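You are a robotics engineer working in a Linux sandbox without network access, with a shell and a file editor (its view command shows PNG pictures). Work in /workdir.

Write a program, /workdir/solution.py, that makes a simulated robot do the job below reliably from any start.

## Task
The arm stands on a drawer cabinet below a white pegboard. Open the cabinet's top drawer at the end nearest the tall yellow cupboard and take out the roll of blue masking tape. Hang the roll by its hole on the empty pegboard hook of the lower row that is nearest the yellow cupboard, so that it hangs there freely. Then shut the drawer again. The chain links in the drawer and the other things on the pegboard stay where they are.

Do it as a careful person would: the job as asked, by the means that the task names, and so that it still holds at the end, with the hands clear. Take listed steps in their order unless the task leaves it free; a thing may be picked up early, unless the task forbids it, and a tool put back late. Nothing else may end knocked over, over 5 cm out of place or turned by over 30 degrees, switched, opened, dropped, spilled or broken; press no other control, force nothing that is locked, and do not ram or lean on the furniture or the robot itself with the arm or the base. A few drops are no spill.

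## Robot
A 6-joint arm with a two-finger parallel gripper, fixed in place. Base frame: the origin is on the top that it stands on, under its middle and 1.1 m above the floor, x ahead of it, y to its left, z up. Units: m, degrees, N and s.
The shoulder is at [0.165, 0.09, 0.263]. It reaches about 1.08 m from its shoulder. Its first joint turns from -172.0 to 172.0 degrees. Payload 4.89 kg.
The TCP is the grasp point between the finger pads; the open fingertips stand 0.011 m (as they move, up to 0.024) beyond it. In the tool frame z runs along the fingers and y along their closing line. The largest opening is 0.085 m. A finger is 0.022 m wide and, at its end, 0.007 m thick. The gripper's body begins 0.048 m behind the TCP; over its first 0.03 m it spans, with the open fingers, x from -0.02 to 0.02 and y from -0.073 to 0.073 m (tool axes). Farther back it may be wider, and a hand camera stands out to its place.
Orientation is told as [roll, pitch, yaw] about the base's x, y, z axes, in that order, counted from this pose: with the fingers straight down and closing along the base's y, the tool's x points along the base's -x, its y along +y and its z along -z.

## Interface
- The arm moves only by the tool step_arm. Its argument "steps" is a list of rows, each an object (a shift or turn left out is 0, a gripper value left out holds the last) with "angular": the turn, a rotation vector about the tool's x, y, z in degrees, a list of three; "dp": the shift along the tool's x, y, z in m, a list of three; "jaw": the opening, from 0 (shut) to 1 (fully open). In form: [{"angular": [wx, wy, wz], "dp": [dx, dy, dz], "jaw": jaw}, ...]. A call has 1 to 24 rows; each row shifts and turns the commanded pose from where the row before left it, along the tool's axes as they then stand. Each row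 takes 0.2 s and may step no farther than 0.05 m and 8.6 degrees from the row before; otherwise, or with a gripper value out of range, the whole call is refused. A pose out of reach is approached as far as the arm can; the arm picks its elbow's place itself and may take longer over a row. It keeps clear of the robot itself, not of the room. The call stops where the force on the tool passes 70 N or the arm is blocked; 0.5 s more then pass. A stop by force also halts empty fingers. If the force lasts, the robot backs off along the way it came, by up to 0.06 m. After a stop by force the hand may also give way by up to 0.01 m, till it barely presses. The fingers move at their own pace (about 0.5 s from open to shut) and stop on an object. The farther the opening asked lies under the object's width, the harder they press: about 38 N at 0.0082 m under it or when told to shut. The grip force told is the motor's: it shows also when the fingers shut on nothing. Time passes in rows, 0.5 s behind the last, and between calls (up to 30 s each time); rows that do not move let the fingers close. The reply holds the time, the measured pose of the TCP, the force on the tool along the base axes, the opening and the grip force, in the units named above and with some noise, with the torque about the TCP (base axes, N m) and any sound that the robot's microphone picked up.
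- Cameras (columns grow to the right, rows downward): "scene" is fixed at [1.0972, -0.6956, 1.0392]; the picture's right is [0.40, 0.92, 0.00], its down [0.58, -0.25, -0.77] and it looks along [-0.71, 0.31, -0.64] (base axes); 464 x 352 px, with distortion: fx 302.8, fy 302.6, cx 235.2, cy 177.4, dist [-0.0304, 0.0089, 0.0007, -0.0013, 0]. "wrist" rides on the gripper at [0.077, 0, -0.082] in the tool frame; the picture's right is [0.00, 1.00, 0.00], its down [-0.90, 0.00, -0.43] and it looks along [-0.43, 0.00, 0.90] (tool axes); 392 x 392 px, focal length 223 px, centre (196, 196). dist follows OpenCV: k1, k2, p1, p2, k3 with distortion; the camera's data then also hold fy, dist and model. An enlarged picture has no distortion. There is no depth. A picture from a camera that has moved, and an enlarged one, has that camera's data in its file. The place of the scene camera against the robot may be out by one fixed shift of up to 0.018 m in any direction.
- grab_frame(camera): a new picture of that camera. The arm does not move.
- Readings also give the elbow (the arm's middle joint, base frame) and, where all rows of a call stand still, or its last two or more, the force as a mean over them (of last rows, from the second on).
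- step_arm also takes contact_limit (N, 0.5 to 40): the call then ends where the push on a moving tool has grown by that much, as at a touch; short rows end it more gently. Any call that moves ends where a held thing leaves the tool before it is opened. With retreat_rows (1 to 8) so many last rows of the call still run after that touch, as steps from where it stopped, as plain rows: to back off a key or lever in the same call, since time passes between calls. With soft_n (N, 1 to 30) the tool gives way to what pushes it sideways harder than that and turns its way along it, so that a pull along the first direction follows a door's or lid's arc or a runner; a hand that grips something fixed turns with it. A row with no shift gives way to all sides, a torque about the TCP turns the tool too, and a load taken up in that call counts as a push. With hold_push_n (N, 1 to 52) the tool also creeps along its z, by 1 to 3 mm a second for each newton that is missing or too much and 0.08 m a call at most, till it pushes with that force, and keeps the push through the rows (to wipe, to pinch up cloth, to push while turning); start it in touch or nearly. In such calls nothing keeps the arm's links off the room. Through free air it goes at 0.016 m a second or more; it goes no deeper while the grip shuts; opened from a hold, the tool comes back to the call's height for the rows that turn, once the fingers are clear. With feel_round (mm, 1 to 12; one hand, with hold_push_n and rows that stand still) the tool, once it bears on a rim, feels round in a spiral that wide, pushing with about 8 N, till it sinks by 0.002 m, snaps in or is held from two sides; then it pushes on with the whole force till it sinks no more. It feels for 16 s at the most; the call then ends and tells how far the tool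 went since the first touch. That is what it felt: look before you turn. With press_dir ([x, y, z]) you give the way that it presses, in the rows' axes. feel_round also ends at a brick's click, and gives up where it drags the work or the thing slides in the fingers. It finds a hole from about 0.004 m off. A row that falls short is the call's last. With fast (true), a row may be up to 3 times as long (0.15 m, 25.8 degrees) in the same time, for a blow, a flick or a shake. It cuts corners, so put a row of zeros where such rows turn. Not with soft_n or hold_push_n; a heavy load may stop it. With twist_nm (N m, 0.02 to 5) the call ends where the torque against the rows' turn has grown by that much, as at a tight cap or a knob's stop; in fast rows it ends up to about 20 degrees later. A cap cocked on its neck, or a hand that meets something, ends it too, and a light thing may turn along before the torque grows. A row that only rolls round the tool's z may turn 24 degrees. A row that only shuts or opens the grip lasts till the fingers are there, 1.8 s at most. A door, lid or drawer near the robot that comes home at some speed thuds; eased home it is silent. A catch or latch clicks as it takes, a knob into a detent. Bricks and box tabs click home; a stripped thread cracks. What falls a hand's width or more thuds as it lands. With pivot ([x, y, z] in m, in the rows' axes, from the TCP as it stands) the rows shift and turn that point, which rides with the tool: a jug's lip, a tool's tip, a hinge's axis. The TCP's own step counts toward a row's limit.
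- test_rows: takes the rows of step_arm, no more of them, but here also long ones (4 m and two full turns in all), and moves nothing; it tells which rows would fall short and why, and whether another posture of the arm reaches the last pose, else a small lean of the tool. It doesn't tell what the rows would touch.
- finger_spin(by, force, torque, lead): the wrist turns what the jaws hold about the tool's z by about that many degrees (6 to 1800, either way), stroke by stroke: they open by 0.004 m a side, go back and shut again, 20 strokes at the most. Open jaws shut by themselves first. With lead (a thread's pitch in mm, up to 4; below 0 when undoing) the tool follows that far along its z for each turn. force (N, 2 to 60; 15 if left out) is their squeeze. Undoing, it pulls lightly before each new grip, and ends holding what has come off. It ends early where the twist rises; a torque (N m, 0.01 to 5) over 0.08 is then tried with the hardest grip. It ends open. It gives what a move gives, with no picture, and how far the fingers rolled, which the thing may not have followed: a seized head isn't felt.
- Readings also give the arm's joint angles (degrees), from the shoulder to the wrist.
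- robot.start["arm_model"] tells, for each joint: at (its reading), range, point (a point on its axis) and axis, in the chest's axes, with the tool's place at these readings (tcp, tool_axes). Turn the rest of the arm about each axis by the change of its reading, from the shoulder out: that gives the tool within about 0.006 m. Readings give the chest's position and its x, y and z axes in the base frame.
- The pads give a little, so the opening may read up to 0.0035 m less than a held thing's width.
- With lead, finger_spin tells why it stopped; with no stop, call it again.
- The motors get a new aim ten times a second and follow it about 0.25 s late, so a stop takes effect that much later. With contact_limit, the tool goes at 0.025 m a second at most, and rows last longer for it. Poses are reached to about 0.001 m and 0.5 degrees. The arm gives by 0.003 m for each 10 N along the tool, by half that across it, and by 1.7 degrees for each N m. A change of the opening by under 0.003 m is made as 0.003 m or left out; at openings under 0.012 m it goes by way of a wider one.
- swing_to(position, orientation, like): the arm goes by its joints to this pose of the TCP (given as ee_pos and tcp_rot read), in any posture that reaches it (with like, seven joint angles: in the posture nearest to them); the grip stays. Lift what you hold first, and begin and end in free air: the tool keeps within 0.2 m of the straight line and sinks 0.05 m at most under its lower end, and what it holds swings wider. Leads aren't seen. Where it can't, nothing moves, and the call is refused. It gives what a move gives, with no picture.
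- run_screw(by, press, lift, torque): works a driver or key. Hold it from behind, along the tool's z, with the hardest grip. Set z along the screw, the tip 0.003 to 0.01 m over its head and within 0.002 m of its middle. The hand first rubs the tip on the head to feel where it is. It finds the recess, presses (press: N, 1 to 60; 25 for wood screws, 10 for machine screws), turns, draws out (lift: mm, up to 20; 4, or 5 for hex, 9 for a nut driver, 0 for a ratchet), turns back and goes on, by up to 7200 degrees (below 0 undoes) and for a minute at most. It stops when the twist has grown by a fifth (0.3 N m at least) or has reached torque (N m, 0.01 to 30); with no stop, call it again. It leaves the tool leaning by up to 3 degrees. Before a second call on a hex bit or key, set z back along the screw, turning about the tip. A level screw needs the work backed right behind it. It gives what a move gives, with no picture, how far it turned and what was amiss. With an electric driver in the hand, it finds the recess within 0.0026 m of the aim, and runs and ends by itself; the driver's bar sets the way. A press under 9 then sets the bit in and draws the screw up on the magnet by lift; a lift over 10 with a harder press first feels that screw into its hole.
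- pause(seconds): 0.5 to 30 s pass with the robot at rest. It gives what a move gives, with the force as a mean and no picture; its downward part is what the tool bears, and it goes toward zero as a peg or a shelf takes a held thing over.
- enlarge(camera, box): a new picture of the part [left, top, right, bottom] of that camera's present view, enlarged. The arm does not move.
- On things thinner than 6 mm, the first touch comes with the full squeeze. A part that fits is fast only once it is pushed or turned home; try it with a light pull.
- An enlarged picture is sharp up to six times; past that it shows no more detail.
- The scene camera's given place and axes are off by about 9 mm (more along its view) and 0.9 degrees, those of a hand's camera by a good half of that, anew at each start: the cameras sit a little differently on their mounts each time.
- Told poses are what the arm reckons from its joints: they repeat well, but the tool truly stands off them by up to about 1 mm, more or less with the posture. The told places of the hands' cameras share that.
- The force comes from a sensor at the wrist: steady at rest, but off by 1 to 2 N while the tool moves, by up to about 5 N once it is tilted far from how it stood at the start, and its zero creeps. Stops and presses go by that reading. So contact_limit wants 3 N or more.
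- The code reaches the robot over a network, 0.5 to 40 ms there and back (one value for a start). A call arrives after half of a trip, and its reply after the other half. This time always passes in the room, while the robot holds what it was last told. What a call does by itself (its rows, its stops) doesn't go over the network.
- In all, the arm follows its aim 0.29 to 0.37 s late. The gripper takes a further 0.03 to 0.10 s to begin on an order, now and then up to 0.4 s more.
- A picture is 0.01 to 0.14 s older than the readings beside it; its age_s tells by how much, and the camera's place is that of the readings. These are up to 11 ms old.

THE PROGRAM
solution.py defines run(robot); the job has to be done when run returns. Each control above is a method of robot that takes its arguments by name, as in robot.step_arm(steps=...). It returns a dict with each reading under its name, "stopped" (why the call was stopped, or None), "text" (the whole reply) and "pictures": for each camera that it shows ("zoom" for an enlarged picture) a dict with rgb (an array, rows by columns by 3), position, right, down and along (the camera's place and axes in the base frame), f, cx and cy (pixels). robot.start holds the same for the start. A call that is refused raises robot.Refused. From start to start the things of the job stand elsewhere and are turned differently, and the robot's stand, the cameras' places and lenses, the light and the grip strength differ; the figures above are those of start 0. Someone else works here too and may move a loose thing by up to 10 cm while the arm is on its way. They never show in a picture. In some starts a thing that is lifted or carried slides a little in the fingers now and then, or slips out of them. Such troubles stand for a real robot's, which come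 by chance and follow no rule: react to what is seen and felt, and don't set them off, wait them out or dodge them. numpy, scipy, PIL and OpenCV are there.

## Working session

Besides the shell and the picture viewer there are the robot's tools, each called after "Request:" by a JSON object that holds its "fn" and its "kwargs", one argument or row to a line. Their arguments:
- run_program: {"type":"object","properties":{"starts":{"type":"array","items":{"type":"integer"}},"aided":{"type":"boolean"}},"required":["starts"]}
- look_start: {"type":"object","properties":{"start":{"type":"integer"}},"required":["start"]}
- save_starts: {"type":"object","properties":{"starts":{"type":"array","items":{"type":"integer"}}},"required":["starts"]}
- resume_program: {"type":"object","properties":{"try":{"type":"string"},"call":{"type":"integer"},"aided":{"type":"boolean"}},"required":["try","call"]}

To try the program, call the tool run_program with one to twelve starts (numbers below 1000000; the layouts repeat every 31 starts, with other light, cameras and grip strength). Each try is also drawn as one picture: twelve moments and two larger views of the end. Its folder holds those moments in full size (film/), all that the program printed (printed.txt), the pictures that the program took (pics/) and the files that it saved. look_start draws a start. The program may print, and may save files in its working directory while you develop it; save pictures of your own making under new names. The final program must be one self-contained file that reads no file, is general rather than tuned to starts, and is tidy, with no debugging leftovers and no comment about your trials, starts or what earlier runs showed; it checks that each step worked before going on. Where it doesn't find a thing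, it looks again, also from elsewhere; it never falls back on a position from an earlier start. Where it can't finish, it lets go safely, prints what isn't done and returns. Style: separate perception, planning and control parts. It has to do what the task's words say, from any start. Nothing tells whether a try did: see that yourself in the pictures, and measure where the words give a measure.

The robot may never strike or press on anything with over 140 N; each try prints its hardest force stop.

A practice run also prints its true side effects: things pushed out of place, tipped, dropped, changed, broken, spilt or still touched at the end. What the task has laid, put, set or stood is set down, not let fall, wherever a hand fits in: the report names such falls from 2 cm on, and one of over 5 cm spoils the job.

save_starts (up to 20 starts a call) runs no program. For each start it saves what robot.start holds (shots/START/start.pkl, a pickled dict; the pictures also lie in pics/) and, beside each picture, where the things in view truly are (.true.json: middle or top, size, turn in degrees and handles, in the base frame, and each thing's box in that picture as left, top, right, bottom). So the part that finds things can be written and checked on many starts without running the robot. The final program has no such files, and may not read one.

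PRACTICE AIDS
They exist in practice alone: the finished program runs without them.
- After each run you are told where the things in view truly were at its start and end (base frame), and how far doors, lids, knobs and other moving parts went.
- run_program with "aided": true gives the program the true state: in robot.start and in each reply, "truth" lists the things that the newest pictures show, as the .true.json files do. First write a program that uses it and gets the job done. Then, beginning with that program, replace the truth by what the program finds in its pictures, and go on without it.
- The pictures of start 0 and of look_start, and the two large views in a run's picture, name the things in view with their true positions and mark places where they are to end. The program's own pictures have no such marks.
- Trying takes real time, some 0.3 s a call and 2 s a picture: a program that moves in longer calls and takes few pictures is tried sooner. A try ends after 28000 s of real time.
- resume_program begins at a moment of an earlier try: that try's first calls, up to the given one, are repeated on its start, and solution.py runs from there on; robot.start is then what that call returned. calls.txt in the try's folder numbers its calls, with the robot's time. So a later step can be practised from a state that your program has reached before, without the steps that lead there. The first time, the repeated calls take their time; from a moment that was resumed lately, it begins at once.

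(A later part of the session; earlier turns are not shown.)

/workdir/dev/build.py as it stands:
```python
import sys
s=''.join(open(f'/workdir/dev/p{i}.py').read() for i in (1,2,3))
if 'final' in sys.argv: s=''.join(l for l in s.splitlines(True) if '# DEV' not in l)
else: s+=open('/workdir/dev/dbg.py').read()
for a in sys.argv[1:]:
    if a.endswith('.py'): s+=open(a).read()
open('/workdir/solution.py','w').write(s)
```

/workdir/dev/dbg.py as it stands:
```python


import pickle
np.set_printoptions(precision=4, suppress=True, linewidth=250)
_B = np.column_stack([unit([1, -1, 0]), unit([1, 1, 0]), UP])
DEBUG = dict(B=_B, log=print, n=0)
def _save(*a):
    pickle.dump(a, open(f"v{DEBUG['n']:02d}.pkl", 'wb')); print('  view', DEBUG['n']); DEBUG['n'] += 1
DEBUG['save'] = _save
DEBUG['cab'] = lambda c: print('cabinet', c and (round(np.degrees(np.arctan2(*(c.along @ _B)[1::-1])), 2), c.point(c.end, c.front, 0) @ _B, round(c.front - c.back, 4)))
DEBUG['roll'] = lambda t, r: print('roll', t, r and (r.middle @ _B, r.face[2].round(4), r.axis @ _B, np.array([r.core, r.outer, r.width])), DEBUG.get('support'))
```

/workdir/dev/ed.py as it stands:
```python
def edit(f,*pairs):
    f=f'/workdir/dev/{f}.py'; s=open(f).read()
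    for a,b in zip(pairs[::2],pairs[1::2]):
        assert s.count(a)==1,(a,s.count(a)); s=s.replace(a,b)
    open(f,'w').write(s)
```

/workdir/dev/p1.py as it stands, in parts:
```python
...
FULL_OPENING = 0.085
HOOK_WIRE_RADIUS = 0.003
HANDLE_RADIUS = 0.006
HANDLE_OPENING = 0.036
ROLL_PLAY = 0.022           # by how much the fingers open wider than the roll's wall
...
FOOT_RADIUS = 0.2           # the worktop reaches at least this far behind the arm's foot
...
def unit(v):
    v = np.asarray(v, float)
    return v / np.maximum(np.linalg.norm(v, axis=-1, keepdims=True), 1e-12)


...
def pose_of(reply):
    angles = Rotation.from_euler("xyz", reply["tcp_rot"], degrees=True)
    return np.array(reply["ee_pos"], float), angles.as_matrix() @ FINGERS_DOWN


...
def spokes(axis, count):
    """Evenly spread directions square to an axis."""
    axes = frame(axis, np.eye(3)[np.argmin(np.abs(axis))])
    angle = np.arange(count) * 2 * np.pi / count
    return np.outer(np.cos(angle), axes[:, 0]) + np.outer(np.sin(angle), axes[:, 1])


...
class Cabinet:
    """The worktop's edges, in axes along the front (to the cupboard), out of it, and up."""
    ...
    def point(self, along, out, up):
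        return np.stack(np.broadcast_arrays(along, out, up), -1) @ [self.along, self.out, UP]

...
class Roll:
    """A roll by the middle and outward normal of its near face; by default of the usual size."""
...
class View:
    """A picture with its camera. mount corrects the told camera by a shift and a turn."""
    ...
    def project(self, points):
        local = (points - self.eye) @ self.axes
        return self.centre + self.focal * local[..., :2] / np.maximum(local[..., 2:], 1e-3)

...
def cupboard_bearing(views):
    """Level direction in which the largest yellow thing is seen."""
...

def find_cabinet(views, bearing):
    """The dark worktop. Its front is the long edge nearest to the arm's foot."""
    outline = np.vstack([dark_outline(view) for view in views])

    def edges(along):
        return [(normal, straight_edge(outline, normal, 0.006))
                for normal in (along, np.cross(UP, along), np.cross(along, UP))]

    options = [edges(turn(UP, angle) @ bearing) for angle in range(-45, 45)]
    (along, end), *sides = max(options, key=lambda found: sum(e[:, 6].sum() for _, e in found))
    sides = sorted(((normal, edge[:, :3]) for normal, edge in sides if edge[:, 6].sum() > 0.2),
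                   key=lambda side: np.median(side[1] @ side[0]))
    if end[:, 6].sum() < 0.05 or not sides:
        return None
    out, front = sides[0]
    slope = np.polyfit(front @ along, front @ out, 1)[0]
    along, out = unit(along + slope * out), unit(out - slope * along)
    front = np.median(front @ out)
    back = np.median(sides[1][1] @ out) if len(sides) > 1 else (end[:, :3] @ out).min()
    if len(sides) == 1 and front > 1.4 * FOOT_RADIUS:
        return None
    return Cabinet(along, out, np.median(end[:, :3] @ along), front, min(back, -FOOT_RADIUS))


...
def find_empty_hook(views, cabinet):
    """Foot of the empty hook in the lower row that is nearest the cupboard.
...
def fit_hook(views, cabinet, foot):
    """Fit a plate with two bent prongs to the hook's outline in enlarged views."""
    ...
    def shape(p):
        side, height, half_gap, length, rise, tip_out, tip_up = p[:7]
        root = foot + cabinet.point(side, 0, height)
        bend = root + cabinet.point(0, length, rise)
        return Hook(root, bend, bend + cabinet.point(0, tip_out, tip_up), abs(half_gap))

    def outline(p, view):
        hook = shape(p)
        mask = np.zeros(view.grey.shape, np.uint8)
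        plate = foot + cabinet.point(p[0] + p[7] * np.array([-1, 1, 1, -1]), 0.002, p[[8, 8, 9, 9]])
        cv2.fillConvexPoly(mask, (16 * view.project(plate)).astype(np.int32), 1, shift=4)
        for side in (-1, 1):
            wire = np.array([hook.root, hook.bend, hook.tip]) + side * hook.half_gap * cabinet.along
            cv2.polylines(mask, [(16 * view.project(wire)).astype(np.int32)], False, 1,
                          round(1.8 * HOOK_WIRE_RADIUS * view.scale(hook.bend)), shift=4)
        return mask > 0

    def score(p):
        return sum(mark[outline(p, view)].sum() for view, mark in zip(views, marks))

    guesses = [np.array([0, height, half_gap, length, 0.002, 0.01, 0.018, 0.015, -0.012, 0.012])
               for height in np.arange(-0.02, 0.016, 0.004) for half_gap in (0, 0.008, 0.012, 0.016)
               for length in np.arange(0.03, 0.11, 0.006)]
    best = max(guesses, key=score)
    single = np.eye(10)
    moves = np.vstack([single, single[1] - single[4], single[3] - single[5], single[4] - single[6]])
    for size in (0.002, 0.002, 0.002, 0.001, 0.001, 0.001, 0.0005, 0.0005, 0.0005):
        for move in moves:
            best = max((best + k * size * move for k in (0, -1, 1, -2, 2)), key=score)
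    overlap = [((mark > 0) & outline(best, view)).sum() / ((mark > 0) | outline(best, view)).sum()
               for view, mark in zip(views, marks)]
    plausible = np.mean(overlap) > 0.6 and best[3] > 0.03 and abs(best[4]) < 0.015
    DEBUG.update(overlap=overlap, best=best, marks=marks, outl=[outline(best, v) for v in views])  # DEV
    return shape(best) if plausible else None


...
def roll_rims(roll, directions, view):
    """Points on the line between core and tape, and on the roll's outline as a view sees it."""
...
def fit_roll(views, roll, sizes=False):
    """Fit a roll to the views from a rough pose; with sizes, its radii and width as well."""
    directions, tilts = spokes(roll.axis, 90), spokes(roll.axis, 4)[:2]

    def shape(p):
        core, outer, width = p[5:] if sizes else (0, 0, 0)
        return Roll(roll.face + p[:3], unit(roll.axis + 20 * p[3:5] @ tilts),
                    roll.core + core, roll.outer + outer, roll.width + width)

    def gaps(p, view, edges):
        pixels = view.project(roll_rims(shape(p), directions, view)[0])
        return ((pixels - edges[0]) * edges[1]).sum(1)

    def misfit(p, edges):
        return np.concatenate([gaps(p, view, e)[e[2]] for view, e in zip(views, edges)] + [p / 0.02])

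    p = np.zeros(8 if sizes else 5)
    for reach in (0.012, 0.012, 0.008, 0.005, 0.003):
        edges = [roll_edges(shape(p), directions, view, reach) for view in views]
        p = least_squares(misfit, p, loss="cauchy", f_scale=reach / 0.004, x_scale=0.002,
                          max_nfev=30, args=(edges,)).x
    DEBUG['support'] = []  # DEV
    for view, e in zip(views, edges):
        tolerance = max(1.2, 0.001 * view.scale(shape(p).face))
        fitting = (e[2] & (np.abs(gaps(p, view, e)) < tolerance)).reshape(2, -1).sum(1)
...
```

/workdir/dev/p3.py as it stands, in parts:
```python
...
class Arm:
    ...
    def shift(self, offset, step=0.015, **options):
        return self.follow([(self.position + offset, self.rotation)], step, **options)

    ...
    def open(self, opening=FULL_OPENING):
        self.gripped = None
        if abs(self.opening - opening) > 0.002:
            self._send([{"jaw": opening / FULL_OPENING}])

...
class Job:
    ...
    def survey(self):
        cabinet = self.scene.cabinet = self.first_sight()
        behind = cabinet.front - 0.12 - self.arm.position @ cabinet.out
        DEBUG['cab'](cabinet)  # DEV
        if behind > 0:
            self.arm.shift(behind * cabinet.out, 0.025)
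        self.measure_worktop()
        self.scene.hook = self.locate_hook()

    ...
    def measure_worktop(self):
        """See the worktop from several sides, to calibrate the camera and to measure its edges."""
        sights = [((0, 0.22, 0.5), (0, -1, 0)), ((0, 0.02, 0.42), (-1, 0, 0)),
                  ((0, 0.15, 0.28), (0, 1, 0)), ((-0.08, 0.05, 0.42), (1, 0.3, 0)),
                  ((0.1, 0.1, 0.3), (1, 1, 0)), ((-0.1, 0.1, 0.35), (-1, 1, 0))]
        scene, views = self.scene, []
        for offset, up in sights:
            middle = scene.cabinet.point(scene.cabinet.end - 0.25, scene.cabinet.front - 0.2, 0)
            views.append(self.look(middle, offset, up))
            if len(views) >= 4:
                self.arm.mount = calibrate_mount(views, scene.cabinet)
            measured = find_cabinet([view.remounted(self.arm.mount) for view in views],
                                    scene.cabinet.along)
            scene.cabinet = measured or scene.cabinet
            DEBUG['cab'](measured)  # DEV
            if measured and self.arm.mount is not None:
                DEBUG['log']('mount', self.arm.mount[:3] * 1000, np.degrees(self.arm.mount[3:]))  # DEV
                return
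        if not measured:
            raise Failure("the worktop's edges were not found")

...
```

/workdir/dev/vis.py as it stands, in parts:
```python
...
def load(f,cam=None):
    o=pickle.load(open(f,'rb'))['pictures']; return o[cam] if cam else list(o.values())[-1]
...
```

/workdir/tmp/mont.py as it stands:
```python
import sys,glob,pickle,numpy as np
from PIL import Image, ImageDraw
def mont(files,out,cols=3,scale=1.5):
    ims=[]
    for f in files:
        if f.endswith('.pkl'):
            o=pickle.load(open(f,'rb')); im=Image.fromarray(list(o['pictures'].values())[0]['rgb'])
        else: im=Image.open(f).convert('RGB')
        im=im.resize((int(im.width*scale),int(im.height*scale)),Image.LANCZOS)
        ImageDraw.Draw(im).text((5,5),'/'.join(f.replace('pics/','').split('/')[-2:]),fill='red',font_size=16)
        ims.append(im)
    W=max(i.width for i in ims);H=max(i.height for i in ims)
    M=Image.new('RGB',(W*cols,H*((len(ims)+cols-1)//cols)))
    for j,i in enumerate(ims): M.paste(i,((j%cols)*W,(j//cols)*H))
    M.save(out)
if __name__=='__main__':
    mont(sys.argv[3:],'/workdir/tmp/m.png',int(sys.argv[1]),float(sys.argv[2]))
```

Request:
{"fn": "run_program", "kwargs": {
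  "starts": [9,19,2]
}}

```text
start 9: the program ran to its end; ended at 13 s after 8 calls; force stops 0; side effects: none; picture: runs/008_start9/film.png
truly, at the start (base frame, m): sixth left heavy drawer middle [0.436, -0.426, -0.099], slid to 0.0 (shut 0.0, open 0.35); bottom left tool board hook top [0.266, -0.75, 0.622], turned 135.0 degrees
truly, at the end (base frame, m): sixth left heavy drawer middle [0.436, -0.426, -0.099], slid to 0.0 (shut 0.0, open 0.35); bottom left tool board hook top [0.266, -0.75, 0.622], turned 135.0 degrees
truly, parts that move: sixth left heavy drawer slides from 0 (shut) to 350 (open) mm: 0 at the start, 0 to 0 on the way, 0 at the end
  view 0
  call 3.3 13 {'contact_limit': 5} [0.2869 0.3876 0.5325] F [0.1 0.3 0.2] w 0.0853 0.0 None []
  view 1
  call 8.7 24 {'contact_limit': 5} [0.2868 0.3869 0.5326] F [-0.1 -0.2  0.3] w 0.0853 0.1 None []
  call 9.5 1 {'contact_limit': 5} [0.2868 0.3869 0.5327] F [-0.6  0.1  0. ] w 0.0853 0.0 None []
  view 2
  call 12.8 13 {'contact_limit': 5} [0.2868 0.3871 0.5323] F [ 0.2 -0.1 -0.1] w 0.0853 0.0 None []
  view 3
Not done: find the cabinet and the hook, open the drawer, hang the roll on the hook, shut the drawer (the cabinet's end by the yellow cupboard was not found).

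start 19: the program ran to its end; ended at 173 s after 93 calls; force stops 0; side effects: none; picture: runs/008_start19/film.png
truly, at the start (base frame, m): sixth left heavy drawer middle [0.437, -0.497, -0.099], slid to 0.0 (shut 0.0, open 0.35); bottom left tool board hook top [0.266, -0.821, 0.622], turned 135.0 degrees; duct tape middle [0.087, -0.641, 0.585], turned -56.0 degrees; adjustable spanner middle [0.126, -0.708, 0.727], turned 50.0 degrees; pipe wrench middle [-0.135, -0.431, 0.665], turned 64.0 degrees; duct tape middle [-0.254, -0.299, 0.788], turned -56.0 degrees; duct tape middle [-0.254, -0.299, 0.586], turned -56.0 degrees
truly, at the end (base frame, m): sixth left heavy drawer middle [0.437, -0.497, -0.099], slid to -0.0 (shut 0.0, open 0.35); masking tape middle [0.261, -0.825, 0.585], turned -36.0 degrees; bottom left tool board hook top [0.266, -0.821, 0.622], turned 135.0 degrees
truly, parts that move: sixth left heavy drawer slides from 0 (shut) to 350 (open) mm: 0 at the start, 0 to 321.6 on the way, -0 at the end; fifth left heavy drawer slides from 0 (shut) to 350 (open) mm: 0 at the start, 0 to 0 on the way, 0 at the end; fourth left heavy drawer slides from 0 (shut) to 350 (open) mm: 0 at the start, 0 to 0 on the way, 0 at the end
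e tool got []
borne True [-0.0015  0.0002 -0.0386] 0.000490148661214107
  view 18
roll held (array([ 0.7683, -0.3994,  0.586 ]), np.float64(0.5858), array([ 0.0026,  0.9999, -0.0151]), array([0.0413, 0.0559, 0.0218])) [([41, 36], [44, 36])]
   in hand [-0.0002  0.0459  0.0014] [-0.015  -0.0097 -0.9998]
  call 124.5 1 {} [ 0.7818 -0.3876  0.5416] F [2.1 1.5 1.3] w 0.0348 0.0 None []
  call 127.2 10 {} [ 0.7833 -0.3075  0.542 ] F [2.9 0.2 1.4] w 0.0348 0.0 None []
choose look from 0.0 [-70.  22.  88. 192. 122.  98.] 0.038
route [[-64.  56.  42. 189. 162. 105.]
 [-60.  20.  90. 192. 132. 100.]
 [-70.  22.  88. 192. 122.  98.]]
  call 129.8 9 {} [ 0.7187 -0.2681  0.6015] F [2.3 1.1 1.9] w 0.0348 0.0 None []
  call 130.9 1 {} [ 0.7187 -0.2683  0.6028] F [2.8 1.  1.3] w 0.0348 0.1 None []
  call 132.2 1 {} [ 0.7187 -0.2683  0.6029] F [2.9 0.9 1.1] w 0.0848 0.0 None []
  view 19
roll hanging (array([ 0.7688, -0.3988,  0.5859]), np.float64(0.5863), array([-0.0028,  0.9993,  0.0383]), array([0.0413, 0.0559, 0.0218])) [([85, 86], [90, 90])]
  call 133.5 1 {} [ 0.7188 -0.2682  0.6028] F [2.5 0.6 1.1] w 0.036 0.0 None []
choose take the handle 0.0 [-11.  67.  49.  98. 114.  38.] 0.047
  call 139.1 24 {} [0.7559 0.4233 0.0771] F [-0.7 -0.1  0.8] w 0.036 0.1 None []
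  call 140.6 4 {} [0.6546 0.505  0.0106] F [0.1 0.4 1.2] w 0.036 0.0 None []
  call 141.5 1 {} [0.6594 0.5061 0.0131] F [-0.2 -0.1  1.2] w 0.036 0.1 None []
  call 145.4 16 {'contact_limit': 6} [ 0.659   0.4662 -0.0565] F [-0.4  0.4  1.4] w 0.036 0.1 None []
  call 147.1 3 {'soft_n': 4} [ 0.6589  0.4665 -0.0566] F [0.2 2.9 0.9] w 0.0116 29.4 None []
  call 152.7 24 {'soft_n': 5, 'contact_limit': 25} [ 0.659   0.3481 -0.0567] F [1.3 4.8 0.9] w 0.0116 29.9 None []
  call 158.2 24 {'soft_n': 5, 'contact_limit': 25} [ 0.6587  0.2287 -0.0566] F [3.1 4.7 0.2] w 0.0116 29.8 None []
  call 160.7 9 {'soft_n': 5, 'contact_limit': 25} [ 0.6587  0.1843 -0.0567] F [2.8 4.6 1.2] w 0.0116 29.8 None []
travel 0.0393151591997945
  call 165.6 21 {'contact_limit': 35} [ 0.6589  0.1451 -0.0567] F [ 3.5 12.3  0.9] w 0.0116 30.1 None []
travel 7.076735470139262e-05
  call 167.6 1 {} [ 0.6589  0.1451 -0.0568] F [-0.2  0.9  0.4] w 0.036 0.0 None []
  call 169.5 6 {} [0.6574 0.1812 0.0112] F [0.1 0.2 0.8] w 0.036 0.0 None []
  call 171.8 8 {} [0.6208 0.06   0.3004] F [-0.6 -0.4 -0.7] w 0.036 0.0 None []
  call 172.7 1 {} [0.6221 0.0597 0.3   ] F [-0.2  0.1 -1. ] w 0.036 0.2 None []
The roll hangs on the hook and the drawer is shut.

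start 2: the program ran to its end; ended at 170 s after 93 calls; force stops 0; side effects: none; picture: runs/008_start2/film.png
truly, at the start (base frame, m): sixth left heavy drawer middle [0.472, -0.461, -0.099], slid to 0.0 (shut 0.0, open 0.35); bottom left tool board hook top [0.301, -0.785, 0.622], turned 135.0 degrees; duct tape middle [0.122, -0.605, 0.585], turned -56.0 degrees; adjustable spanner middle [0.161, -0.672, 0.727], turned 50.0 degrees; pipe wrench middle [-0.1, -0.396, 0.665], turned 64.0 degrees; duct tape middle [-0.219, -0.264, 0.788], turned -56.0 degrees; duct tape middle [-0.219, -0.264, 0.586], turned -56.0 degrees
truly, at the end (base frame, m): sixth left heavy drawer middle [0.472, -0.461, -0.099], slid to -0.0 (shut 0.0, open 0.35); masking tape middle [0.294, -0.794, 0.585], turned -37.0 degrees; bottom left tool board hook top [0.301, -0.785, 0.622], turned 135.0 degrees
truly, parts that move: sixth left heavy drawer slides from 0 (shut) to 350 (open) mm: 0 at the start, 0 to 323.3 on the way, -0 at the end; fifth left heavy drawer slides from 0 (shut) to 350 (open) mm: 0 at the start, 0 to 0 on the way, 0 at the end; fourth left heavy drawer slides from 0 (shut) to 350 (open) mm: 0 at the start, 0 to 0 on the way, 0 at the end
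2
  view 18
roll held (array([ 0.7687, -0.3469,  0.5868]), np.float64(0.5868), array([-0.017 ,  0.9998, -0.0052]), array([0.0419, 0.0564, 0.0178])) [([51, 24], [55, 44])]
   in hand [-0.0009  0.0468  0.0072] [-0.0092 -0.0013 -1.    ]
  call 122.7 1 {} [ 0.7806 -0.3307  0.5415] F [-0.4 -1.3 -1.6] w 0.0336 0.2 None []
  call 125.6 11 {} [ 0.7799 -0.2604  0.5411] F [-0.4 -1.1 -2.2] w 0.0336 0.0 None ["out of reach, approached as far as the arm can: row 11 (row 11: the arm would meet the robot's body; short by 0.007 m and 0.0 degrees)"]
choose look from 0.0 [-65.  21.  89. 192. 126.  99.] 0.037
  call 127.5 6 {} [ 0.7196 -0.2186  0.5992] F [-0.2 -1.1 -2.5] w 0.0336 0.0 None []
  call 128.3 1 {} [ 0.7198 -0.2186  0.5993] F [ 0.1 -1.2 -2.5] w 0.0336 0.0 None []
  call 129.6 1 {} [ 0.7198 -0.2188  0.5993] F [-0.4 -0.7 -2. ] w 0.0851 0.0 None []
  view 19
roll hanging (array([ 0.7695, -0.352 ,  0.5845]), np.float64(0.5848), array([-0.0049,  0.9992,  0.0388]), array([0.0419, 0.0564, 0.0178])) [([86, 87], [90, 90])]
  call 130.9 1 {} [ 0.7198 -0.2188  0.5993] F [-0.1 -0.8 -2.3] w 0.0365 0.1 None []
choose take the handle 0.0 [ -8.  74.  34.  89. 114.  41.] 0.045
  call 136.4 24 {} [0.782  0.4576 0.0932] F [ 0.4 -0.6 -1.6] w 0.0365 0.1 None []
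  call 138.2 5 {} [0.6555 0.5568 0.0092] F [ 0.1 -0.7 -0.9] w 0.0365 0.1 None []
  call 139.1 1 {} [0.6592 0.5577 0.0115] F [ 0.1 -0.5 -1.4] w 0.0365 0.0 None []
  call 143.1 17 {'contact_limit': 6} [ 0.6594  0.5185 -0.057 ] F [-0.3 -0.  -0.4] w 0.0365 0.1 None []
  call 144.6 3 {'soft_n': 4} [ 0.6595  0.5187 -0.057 ] F [0.6 1.3 0. ] w 0.0115 35.4 None []
  call 150.1 24 {'soft_n': 5, 'contact_limit': 25} [ 0.6594  0.4008 -0.057 ] F [-1.8  3.8  2. ] w 0.0115 34.9 None []
  call 155.5 24 {'soft_n': 5, 'contact_limit': 25} [ 0.6594  0.2816 -0.0572] F [1.  4.5 0.8] w 0.0115 34.8 None []
  call 158.0 9 {'soft_n': 5, 'contact_limit': 25} [ 0.6594  0.2367 -0.0572] F [-0.6  4.   4. ] w 0.0115 34.6 None []
travel 0.04157766057773876
  call 163.1 22 {'contact_limit': 35} [ 0.6592  0.1952 -0.0573] F [ 2.2 10.3  2.3] w 0.0115 33.9 None []
travel 7.139749125219946e-05
  call 164.6 1 {} [ 0.6592  0.1954 -0.0574] F [-0.4  0.2 -1.2] w 0.0358 0.0 None []
  call 166.4 6 {} [0.659  0.2313 0.01  ] F [ 0.  -0.7 -1.4] w 0.0358 0.2 None []
  call 168.9 9 {} [0.6225 0.111  0.3001] F [-0.4  0.1 -0.3] w 0.0358 0.1 None []
  call 169.8 1 {} [0.6224 0.111  0.3001] F [-0.4  0.4 -0.2] w 0.0358 0.0 None []
The roll hangs on the hook and the drawer is shut.
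```

```bash
cd /workdir && python3 tmp/mont.py 4 1 runs/008_start9/pics/*.png; grep -v "1 {} \|^ \[\|view" runs/008_start2/printed.txt | cut -c1-220 | head -100
```

```text
cabinet (np.float64(0.26), array([0.9241, 0.1649, 0.    ]), np.float64(0.4421))
choose look from 0.0 [-30.  29.  69.  82. 137. -67.] 0.028
  call 6.0 12 {} [0.6734 0.1727 0.3884] F [ 0.2 -0.5 -1.8] w 0.0851 0.1 None []
cabinet (np.float64(0.12), array([0.9231, 0.1686, 0.    ]), np.float64(0.5502))
choose look from 0.0 [-59.  40.  52.  68.  98. -11.] 0.106
  call 10.4 14 {} [ 0.7071 -0.0164  0.3124] F [ 0.  -0.4  0.4] w 0.0851 0.1 None []
cabinet (np.float64(1.21), array([0.9156, 0.17  , 0.    ]), np.float64(0.5432))
choose look from 0.0 [-57.  25.  97. 123.  93.  77.] 0.113
  call 14.7 13 {} [0.6681 0.035  0.2013] F [ 0.3 -0.3 -0.3] w 0.0851 0.0 None []
cabinet (np.float64(0.78), array([0.9244, 0.1666, 0.    ]), np.float64(0.5422))
choose look from 0.0 [-73.  -2. 128. 157.  73. 137.] 0.132
  call 18.7 12 {} [ 0.5862 -0.0119  0.3108] F [-0.6  0.9 -1. ] w 0.0851 0.0 None []
cabinet (np.float64(0.19), array([0.9224, 0.1618, 0.    ]), np.float64(0.547))
mount [5.6953 0.4169 6.4951] [ 0.5066 -0.5374  0.0931]
choose look from 0.0 [-70. -11.  91. 146. 109. 119.] 0.093
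  call 23.4 13 {} [ 0.5683 -0.1418  0.7434] F [-0.4  0.3 -2.4] w 0.0851 0.1 None []
choose look from 0.0 [-61.   5. 101. 184. 132. 103.] 0.063
  call 26.0 5 {} [ 0.6196 -0.1541  0.6412] F [-0.6 -0.1 -1.9] w 0.0851 0.0 None []
board -0.3772486631424141
foot [ 0.7697 -0.3748  0.626 ]
choose look from 0.0 [-63.  25.  78. 187. 136.  97.] 0.035
  call 28.9 4 {} [ 0.736  -0.2212  0.6372] F [-1.1  0.4 -2.1] w 0.0851 0.1 None []
choose look from 0.0 [-79.   9. 105. 204.  92.  90.] 0.026
  call 32.6 6 {} [ 0.6661 -0.2258  0.6261] F [-0.1  0.2 -2.2] w 0.0851 0.1 None []
choose look from 0.24 [-70.  13.  57. 124. 109. 130.] 0.023
route [[-79.   9. 105. 204.  92.  90.]
  call 37.7 13 {} [ 0.7094 -0.2063  0.7517] F [ 0.3  0.3 -2.3] w 0.0851 0.1 None []
hook [array([ 0.7697, -0.3748,  0.612 ]), array([ 0.7695, -0.3253,  0.621 ]), array([ 0.7695, -0.3203,  0.637 ])] [ 0.     -0.014   0.011   0.0495  0.009   0.005   0.016   0.024  -0.0185  0.0165] [0.8088 0.8091 0.7586]
choose look from 0.0 [-16.  60.  67.  91. 132.  45.] 0.063
  call 44.6 24 {} [0.6748 0.3075 0.0753] F [ 0.4 -1.  -0.9] w 0.0851 0.0 None []
  call 45.7 2 {} [0.6341 0.3347 0.034 ] F [ 0.6 -0.6 -1.4] w 0.0851 0.1 None []
choose look from 0.0 [-28.  42.  90. 122. 112.  20.] 0.088
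  call 48.1 4 {} [0.6349 0.2678 0.0764] F [-0.1 -0.  -1.3] w 0.0851 0.0 None []
handle [ 0.6588  0.1959 -0.0584] 0.20100000000000018 1.1747721
choose take the handle 0.0 [-29.  50.  90. 131. 119.  18.] 0.038
  call 51.4 2 {} [0.6582 0.2362 0.0111] F [-0.  -0.1 -0.8] w 0.0365 0.1 None []
  call 56.4 17 {'contact_limit': 6} [ 0.6593  0.1957 -0.0583] F [ 0.1 -0.2 -0.6] w 0.0365 0.1 None []
  call 58.0 3 {'soft_n': 4} [ 0.6594  0.1952 -0.0579] F [ 0.4 -1.8  1.5] w 0.0115 35.1 None []
travel 0.04002157569866401
  call 66.4 24 {'soft_n': 5, 'contact_limit': 25} [ 0.6597  0.3543 -0.0578] F [ 3.8 -4.2  0.1] w 0.0115 35.2 None []
  call 71.9 24 {'soft_n': 5, 'contact_limit': 25} [ 0.6594  0.4732 -0.0579] F [ 5.9 -4.9 -1.7] w 0.0115 34.4 None []
  call 74.3 9 {'soft_n': 5, 'contact_limit': 25} [ 0.6594  0.5182 -0.058 ] F [ 2.  -4.8 -1.8] w 0.0115 34.3 None []
travel 0.3230046828556297
  call 77.7 6 {} [0.6594 0.5596 0.0111] F [ 0.6 -0.4 -1.3] w 0.0358 0.1 None []
choose look from 0.0 [-13.  51.  51.  84. 118. -54.] 0.054
  call 81.0 13 {} [0.6575 0.4502 0.2094] F [ 0.1 -0.5 -1.7] w 0.0358 0.0 None []
choose grasp the roll -0.06 [-35.  59.  93. 152.  93.  10.] 0.047
  call 88.1 14 {} [ 0.661   0.2824 -0.0227] F [-0.7  0.1 -0.1] w 0.04 0.2 None []
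roll near (array([ 0.6596,  0.3238, -0.1196]), np.float64(-0.1071), array([-0.0028, -0.0008,  1.    ]), array([0.0415, 0.056 , 0.025 ])) [([78, 78], [78, 78])]
roll both (array([ 0.66  ,  0.3238, -0.1166]), np.float64(-0.1077), array([0.0112, 0.0027, 0.9999]), array([0.0419, 0.0564, 0.0178])) [([90, 90], [90, 90]), ([78, 78], [78, 78])]
  call 94.6 16 {'contact_limit': 4} [ 0.6594  0.277  -0.1064] F [-0.5  0.1  0.3] w 0.04 0.0 None []
depth 0.020989890023177325
roll between (array([ 0.6603,  0.3242, -0.1167]), np.float64(-0.1078), array([0.004, 0.002, 1.   ]), array([0.0419, 0.0564, 0.0178])) [([65, 34], [65, 51])]
  call 97.0 3 {} [ 0.6594  0.2771 -0.1032] F [-0.6 -0.5  0.7] w 0.0195 34.5 None []
  call 101.1 17 {} [0.6599 0.2761 0.1016] F [ 0.   0.  -1.2] w 0.0195 35.1 None []
roll held (array([0.661 , 0.3231, 0.0878]), np.float64(0.0967), array([0.0046, 0.0022, 1.    ]), array([0.0419, 0.0564, 0.0178])) [([55, 19], [56, 42])]
   in hand [-0.0009  0.0471  0.0048] [ 0.0041  0.0005 -1.    ]
choose hang the roll 1.14 [-66.  55.  39. 184. 159. 104.] 0.027
choose hang the roll 2.02 [-57.  49.  50. 189. 164. 104.] 0.025
  call 106.8 24 {} [ 0.8541 -0.1538  0.5159] F [-0.2  0.1 -2.9] w 0.0182 34.8 None []
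  call 108.5 5 {} [ 0.7842 -0.2135  0.5763] F [-0.4 -0.8 -3.6] w 0.0182 34.6 None []
roll held (array([ 0.7706, -0.2291,  0.6244]), np.float64(0.6243), array([-0.0819,  0.9966, -0.0099]), array([0.0419, 0.0564, 0.0178])) [([55, 28], [55, 44])]
   in hand [-0.0011  0.0468  0.0072] [-0.0092 -0.0026 -1.    ]
  call 115.0 24 {'contact_limit': 4} [ 0.7828 -0.3274  0.5777] F [-0.6 -0.3 -2.7] w 0.0182 34.5 None []
  call 115.9 1 {'contact_limit': 4} [ 0.7831 -0.3324  0.5777] F [-0.8 -0.4 -2.8] w 0.0182 35.1 None []
roll held (array([ 0.7711, -0.3486,  0.6227]), np.float64(0.6226), array([-0.0178,  0.9998, -0.0051]), array([0.0419, 0.0564, 0.0178])) [([56, 26], [56, 44])]
   in hand [-0.0013  0.0466  0.0072] [-0.01   -0.0028 -0.9999]
  call 116.8 1 {'contact_limit': 4} [ 0.7812 -0.3309  0.5779] F [-0.7 -0.4 -2.9] w 0.0182 35.1 None []
  call 121.6 24 {'contact_limit': 3} [ 0.7805 -0.3308  0.5415] F [-1.1 -1.4 -1.2] w 0.0182 35.4 stopped in row 21: the force on the tool changed by as much as was asked; the commanded pose now lies on the row's line, as 
borne True [-0.0001  0.0021 -0.0399] 0.0034653720771078422
roll held (array([ 0.7687, -0.3469,  0.5868]), np.float64(0.5868), array([-0.017 ,  0.9998, -0.0052]), array([0.0419, 0.0564, 0.0178])) [([51, 24], [55, 44])]
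   in hand [-0.0009  0.0468  0.0072] [-0.0092 -0.0013 -1.    ]
choose look from 0.0 [-65.  21.  89. 192. 126.  99.] 0.037
  call 127.5 6 {} [ 0.7196 -0.2186  0.5992] F [-0.2 -1.1 -2.5] w 0.0336 0.0 None []
roll hanging (array([ 0.7695, -0.352 ,  0.5845]), np.float64(0.5848), array([-0.0049,  0.9992,  0.0388]), array([0.0419, 0.0564, 0.0178])) [([86, 87], [90, 90])]
choose take the handle 0.0 [ -8.  74.  34.  89. 114.  41.] 0.045
  call 136.4 24 {} [0.782  0.4576 0.0932] F [ 0.4 -0.6 -1.6] w 0.0365 0.1 None []
  call 138.2 5 {} [0.6555 0.5568 0.0092] F [ 0.1 -0.7 -0.9] w 0.0365 0.1 None []
  call 143.1 17 {'contact_limit': 6} [ 0.6594  0.5185 -0.057 ] F [-0.3 -0.  -0.4] w 0.0365 0.1 None []
  call 144.6 3 {'soft_n': 4} [ 0.6595  0.5187 -0.057 ] F [0.6 1.3 0. ] w 0.0115 35.4 None []
  call 150.1 24 {'soft_n': 5, 'contact_limit': 25} [ 0.6594  0.4008 -0.057 ] F [-1.8  3.8  2. ] w 0.0115 34.9 None []
  call 155.5 24 {'soft_n': 5, 'contact_limit': 25} [ 0.6594  0.2816 -0.0572] F [1.  4.5 0.8] w 0.0115 34.8 None []
  call 158.0 9 {'soft_n': 5, 'contact_limit': 25} [ 0.6594  0.2367 -0.0572] F [-0.6  4.   4. ] w 0.0115 34.6 None []
travel 0.04157766057773876
  call 163.1 22 {'contact_limit': 35} [ 0.6592  0.1952 -0.0573] F [ 2.2 10.3  2.3] w 0.0115 33.9 None []
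travel 7.139749125219946e-05
  call 166.4 6 {} [0.659  0.2313 0.01  ] F [ 0.  -0.7 -1.4] w 0.0358 0.2 None []
  call 168.9 9 {} [0.6225 0.111  0.3001] F [-0.4  0.1 -0.3] w 0.0358 0.1 None []
The roll hangs on the hook and the drawer is shut.
```

View /workdir/tmp/m.png

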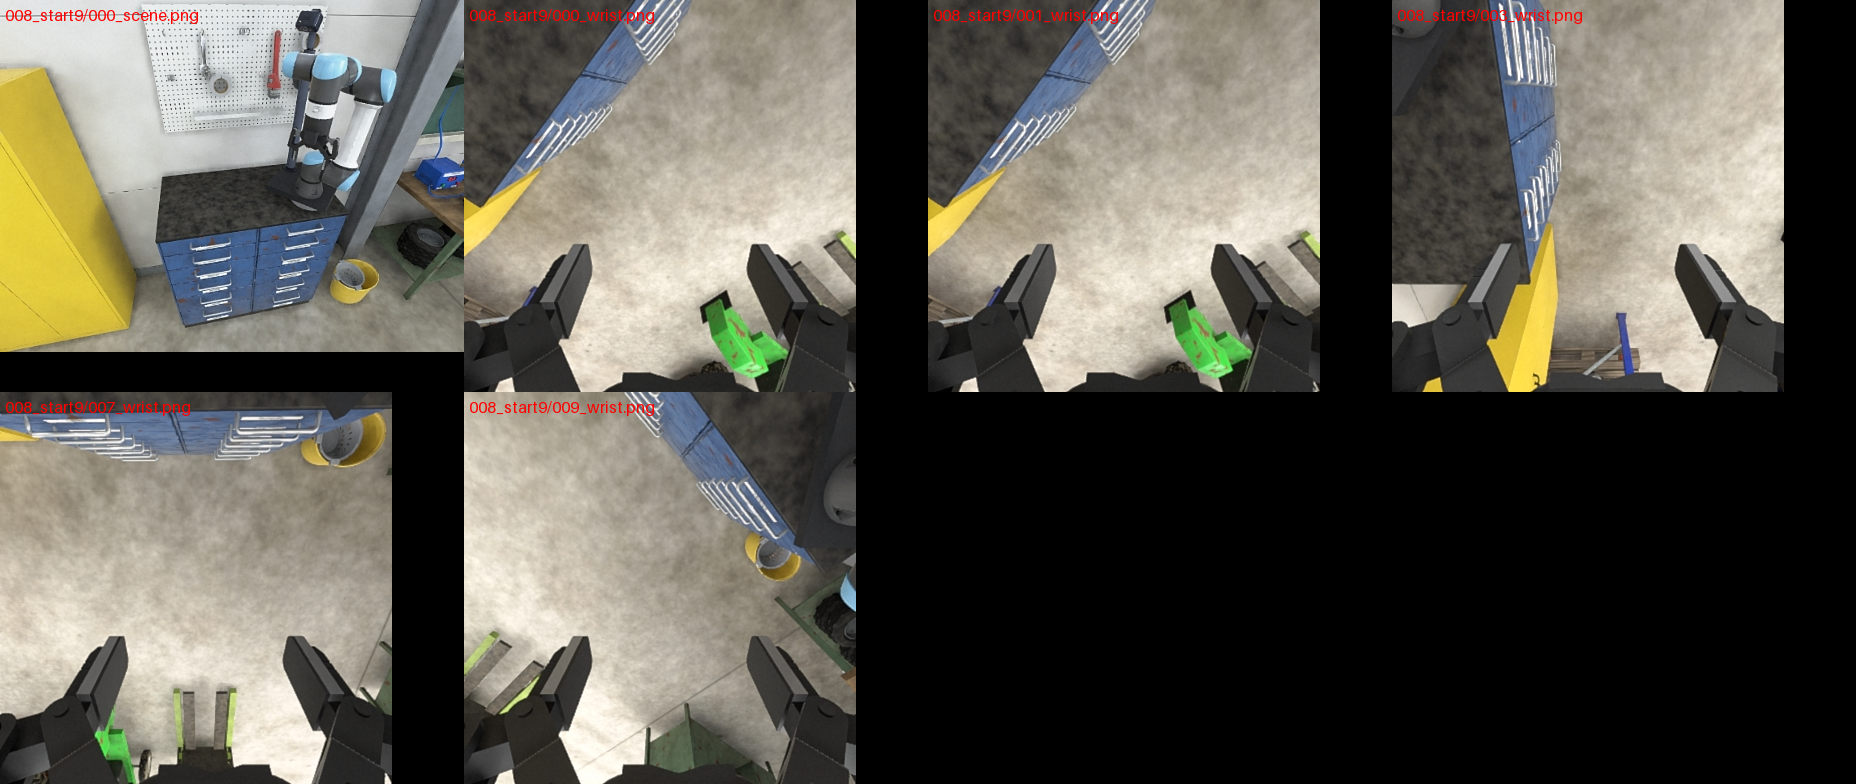

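View /workdir/runs/008_start19/film.png

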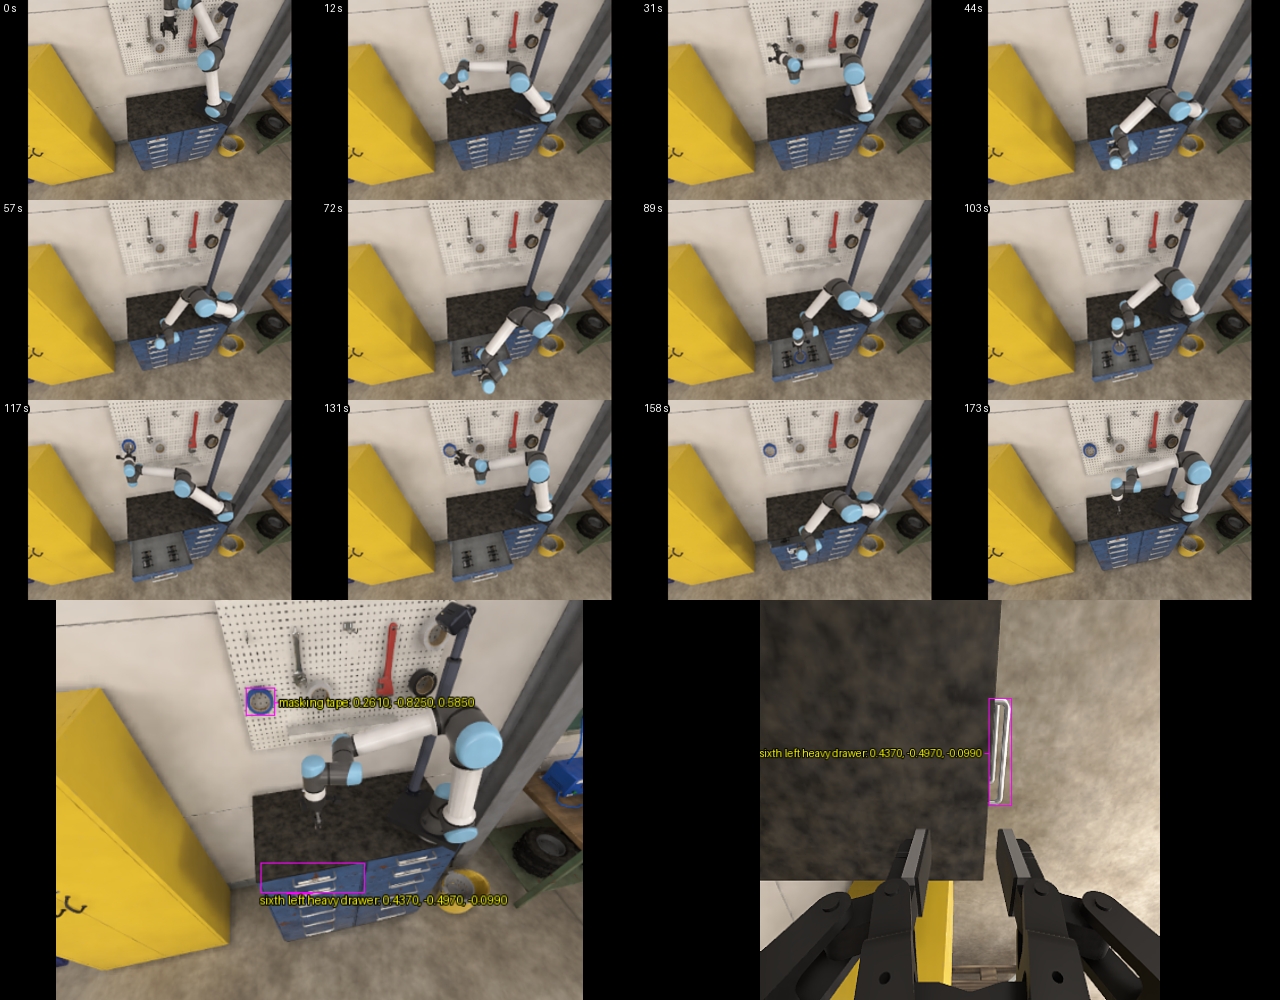

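```bash
cd /workdir && python3 - <<'E'
exec(open('dev/ed.py').read())
edit('p1','''def find_cabinet(views, bearing):
    """The dark worktop. Its front is the long edge nearest to the arm's foot."""
''','''def find_cabinet(views, bearing, whole=False):
    """The dark worktop as far as it shows; with whole, only if its end and back show too.

    Its front is the long edge nearest to the arm's foot.
    """
''','''    if end[:, 6].sum() < 0.05 or not sides:
        return None
''','''    end_shows, back_shows = end[:, 6].sum() > 0.1, len(sides) > 1
    if not sides or (whole and not (end_shows and back_shows)):
        return None
''','''    front = np.median(front @ out)
    back = np.median(sides[1][1] @ out) if len(sides) > 1 else (end[:, :3] @ out).min()
    if len(sides) == 1 and front > 1.4 * FOOT_RADIUS:
        return None
    return Cabinet(along, out, np.median(end[:, :3] @ along), front, min(back, -FOOT_RADIUS))
''','''    back = np.median(sides[1][1] @ out) if back_shows else -FOOT_RADIUS
    end = np.median(end[:, :3] @ along) if end_shows else 0
    if not whole:
        end = max(end, np.percentile(front @ along, 90), 3 * FOOT_RADIUS)
    front = np.median(front @ out)
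    return Cabinet(along, out, end, front, back) if back_shows or front < 1.4 * FOOT_RADIUS else None
''',
'''with sizes, its radii and width as well''','''with sizes, its radii as well''',
'''        core, outer, width = p[5:] if sizes else (0, 0, 0)
        return Roll(roll.face + p[:3], unit(roll.axis + 20 * p[3:5] @ tilts),
                    roll.core + core, roll.outer + outer, roll.width + width)
''','''        core, outer = p[5:] if sizes else (0, 0)
        return Roll(roll.face + p[:3], unit(roll.axis + 20 * p[3:5] @ tilts),
                    roll.core + core, roll.outer + outer)
''','np.zeros(8 if sizes else 5)','np.zeros(7 if sizes else 5)',
'''        side, height, half_gap, length, rise, tip_out, tip_up = p[:7]
''','''        side, height, half_gap, length, tip_out, tip_up = p[:6]
''','cabinet.point(0, length, rise)','cabinet.point(0, length, HOOK_SLOPE * length)',
'p[0] + p[7] * np.array([-1, 1, 1, -1]), 0.002, p[[8, 8, 9, 9]])','p[0] + p[6] * np.array([-1, 1, 1, -1]), 0.002, p[[7, 7, 8, 8]])',
'length, 0.002, 0.01, 0.018','length, 0.01, 0.018',
'''    single = np.eye(10)
    moves = np.vstack([single, single[1] - single[4], single[3] - single[5], single[4] - single[6]])
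''','''    single = np.eye(len(best))
    moves = np.vstack([single, single[1] - single[5], single[3] - single[4]])
''',' and abs(best[4]) < 0.015','',
'HOOK_WIRE_RADIUS = 0.003\n','HOOK_WIRE_RADIUS = 0.003\nHOOK_SLOPE = 0.05\n')
edit('p3','''                                    scene.cabinet.along)
''','''                                    scene.cabinet.along, whole=len(views) >= 4)
''','''        if behind > 0:
            self.arm.shift(behind * cabinet.out, 0.025)
''','''        if behind > 0:
            self.arm.shift(behind * cabinet.out, 0.025)
''')
E
python3 dev/build.py; cat > tmp/h2.py <<'E'
import json,time,glob,sys
exec(open('/workdir/dev/p1.py').read()+open('/workdir/dev/p2.py').read()+open('/workdir/dev/p3.py').read()+open('/workdir/dev/dbg.py').read())
u,n=_B.T[:2]; B=_B
def V(run,k,mount='own'):
    a=pickle.load(open(f'{run}/v{k:02d}.pkl','rb')); return View(*a[:3],a[3] if isinstance(mount,str) else mount)
def tile(ims,cols,out='/workdir/tmp/m.png',s=1):
    ims=[np.clip(i if i.ndim==3 else np.dstack([i]*3),0,255).astype(np.uint8) for i in ims]
    while len(ims)%cols: ims.append(ims[0]*0)
    cv2.imwrite(out,cv2.resize(np.vstack([np.hstack(ims[i:i+cols]) for i in range(0,len(ims),cols)])[...,::-1],None,fx=s,fy=s,interpolation=cv2.INTER_AREA))
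def drawroll(v,r):
    im=v.rgb.copy(); im[~v.free]=im[~v.free]*0.7+(60,0,0)
    if r:
        for p in v.project(roll_rims(r,spokes(r.axis,60),v)[0]): cv2.circle(im,tuple(int(round(x)) for x in p),1,(0,255,0),-1)
    return im
HL=[(0.610,0.1945),(0.660,0.144),(0.660,0.1945)]
def cab(s):
    h=HL[s%3]; return Cabinet(u,n,h[0]+.263,h[1]-.038,h[1]-.5705)
E
cat > tmp/t2.py <<'E'
exec(open('tmp/h2.py').read())
import os
for s in sorted(int(x) for x in os.listdir('shots')):
    o=pickle.load(open(f'shots/{s}/start.pkl','rb')); T=cab(s)
    v=View(o['pictures']['wrist'],pose_of(o),o['grip_width']); b=cupboard_bearing([v]); c=None if b is None else find_cabinet([v],b)
    e=None if c is None else np.array([np.degrees(np.arctan2(c.along@n,c.along@u)),c.out@n-1,c.point(c.end,c.front,0)@u-T.end,c.point(c.end,c.front,0)@n-T.front,c.back-T.back]).round(3)
    if e is None or (np.abs(e)>(1,.1,.03,.02,.25)).any() or abs(b@n)>.5: print(s,(pose_of(o)[0]@B).round(2),None if b is None else round(np.degrees(np.arctan2(b@n,b@u))),e)
E
python3 tmp/t2.py; cat > tmp/t4.py <<'E'
exec(open('tmp/h2.py').read())
ims=[]
for s in (2,19):
    R=f'runs/008_start{s}'; c=cab(s)
    foot=find_empty_hook([V(R,5),V(R,6)],c); vs=[V(R,k) for k in (7,8,9)]
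    hk=fit_hook(vs,c,foot); print(hk.root@B,hk.bend@B,hk.tip@B,DEBUG['best'],np.array(DEBUG['overlap']))
    for v,a,b in zip(vs,DEBUG['marks'],DEBUG['outl']):
        im=v.rgb.copy(); im[cv2.morphologyEx(b.astype(np.uint8),cv2.MORPH_GRADIENT,np.ones((2,2)))>0]=(255,0,0); ims+=[im,(a+1)*127]
tile(ims,6,s=.8)
E
python3 tmp/t4.py
```

```text
9 [0.29 0.39 0.53] -12 [ 0.064 -0.    -0.113  0.017  0.176]
27 [0.29 0.25 0.73] -12 [-0.062 -0.     0.055 -0.042  0.176]
28 [0.3  0.32 0.69] -13 [ 0.139 -0.    -0.006  0.059  0.226]
30 [0.24 0.31 0.69] -11 [-0.31  -0.     0.035  0.004  0.176]
31 [0.39 0.02 0.71] -4 [ 0.385 -0.    -0.052  0.063  0.042]
32 [0.27 0.28 0.69] -12 [ 0.083 -0.    -0.007 -0.04   0.176]
33 [ 0.41 -0.23  0.69] 6 [ 0.431 -0.     0.062  0.018  0.116]
34 [0.34 0.18 0.74] -12 [-0.171 -0.    -0.038  0.05   0.226]
35 [ 0.45 -0.14  0.69] -2 [ 0.264 -0.    -0.003 -0.049 -0.07 ]
36 [ 0.46 -0.15  0.69] -1 [-0.176 -0.     0.059 -0.003  0.005]
37 [0.24 0.3  0.69] -13 [-0.108 -0.    -0.058  0.061  0.226]
38 [0.31 0.36 0.53] -13 [-0.218 -0.    -0.116 -0.042  0.176]
39 [0.31 0.24 0.69] -11 [-0.045 -0.     0.04   0.     0.176]
[ 0.769  -0.376   0.6165] [ 0.769  -0.3255  0.619 ] [ 0.769  -0.3185  0.637 ] [-0.001  -0.0095  0.011   0.0505  0.007   0.018   0.0225 -0.019   0.017 ] [0.8039 0.8075 0.7723]
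[ 0.769  -0.4265  0.6175] [ 0.769  -0.3785  0.6199] [ 0.769  -0.368   0.6374] [ 0.0005 -0.004   0.011   0.048   0.0105  0.0175  0.0265 -0.0125  0.0225] [0.7183 0.6615 0.815 ]
```

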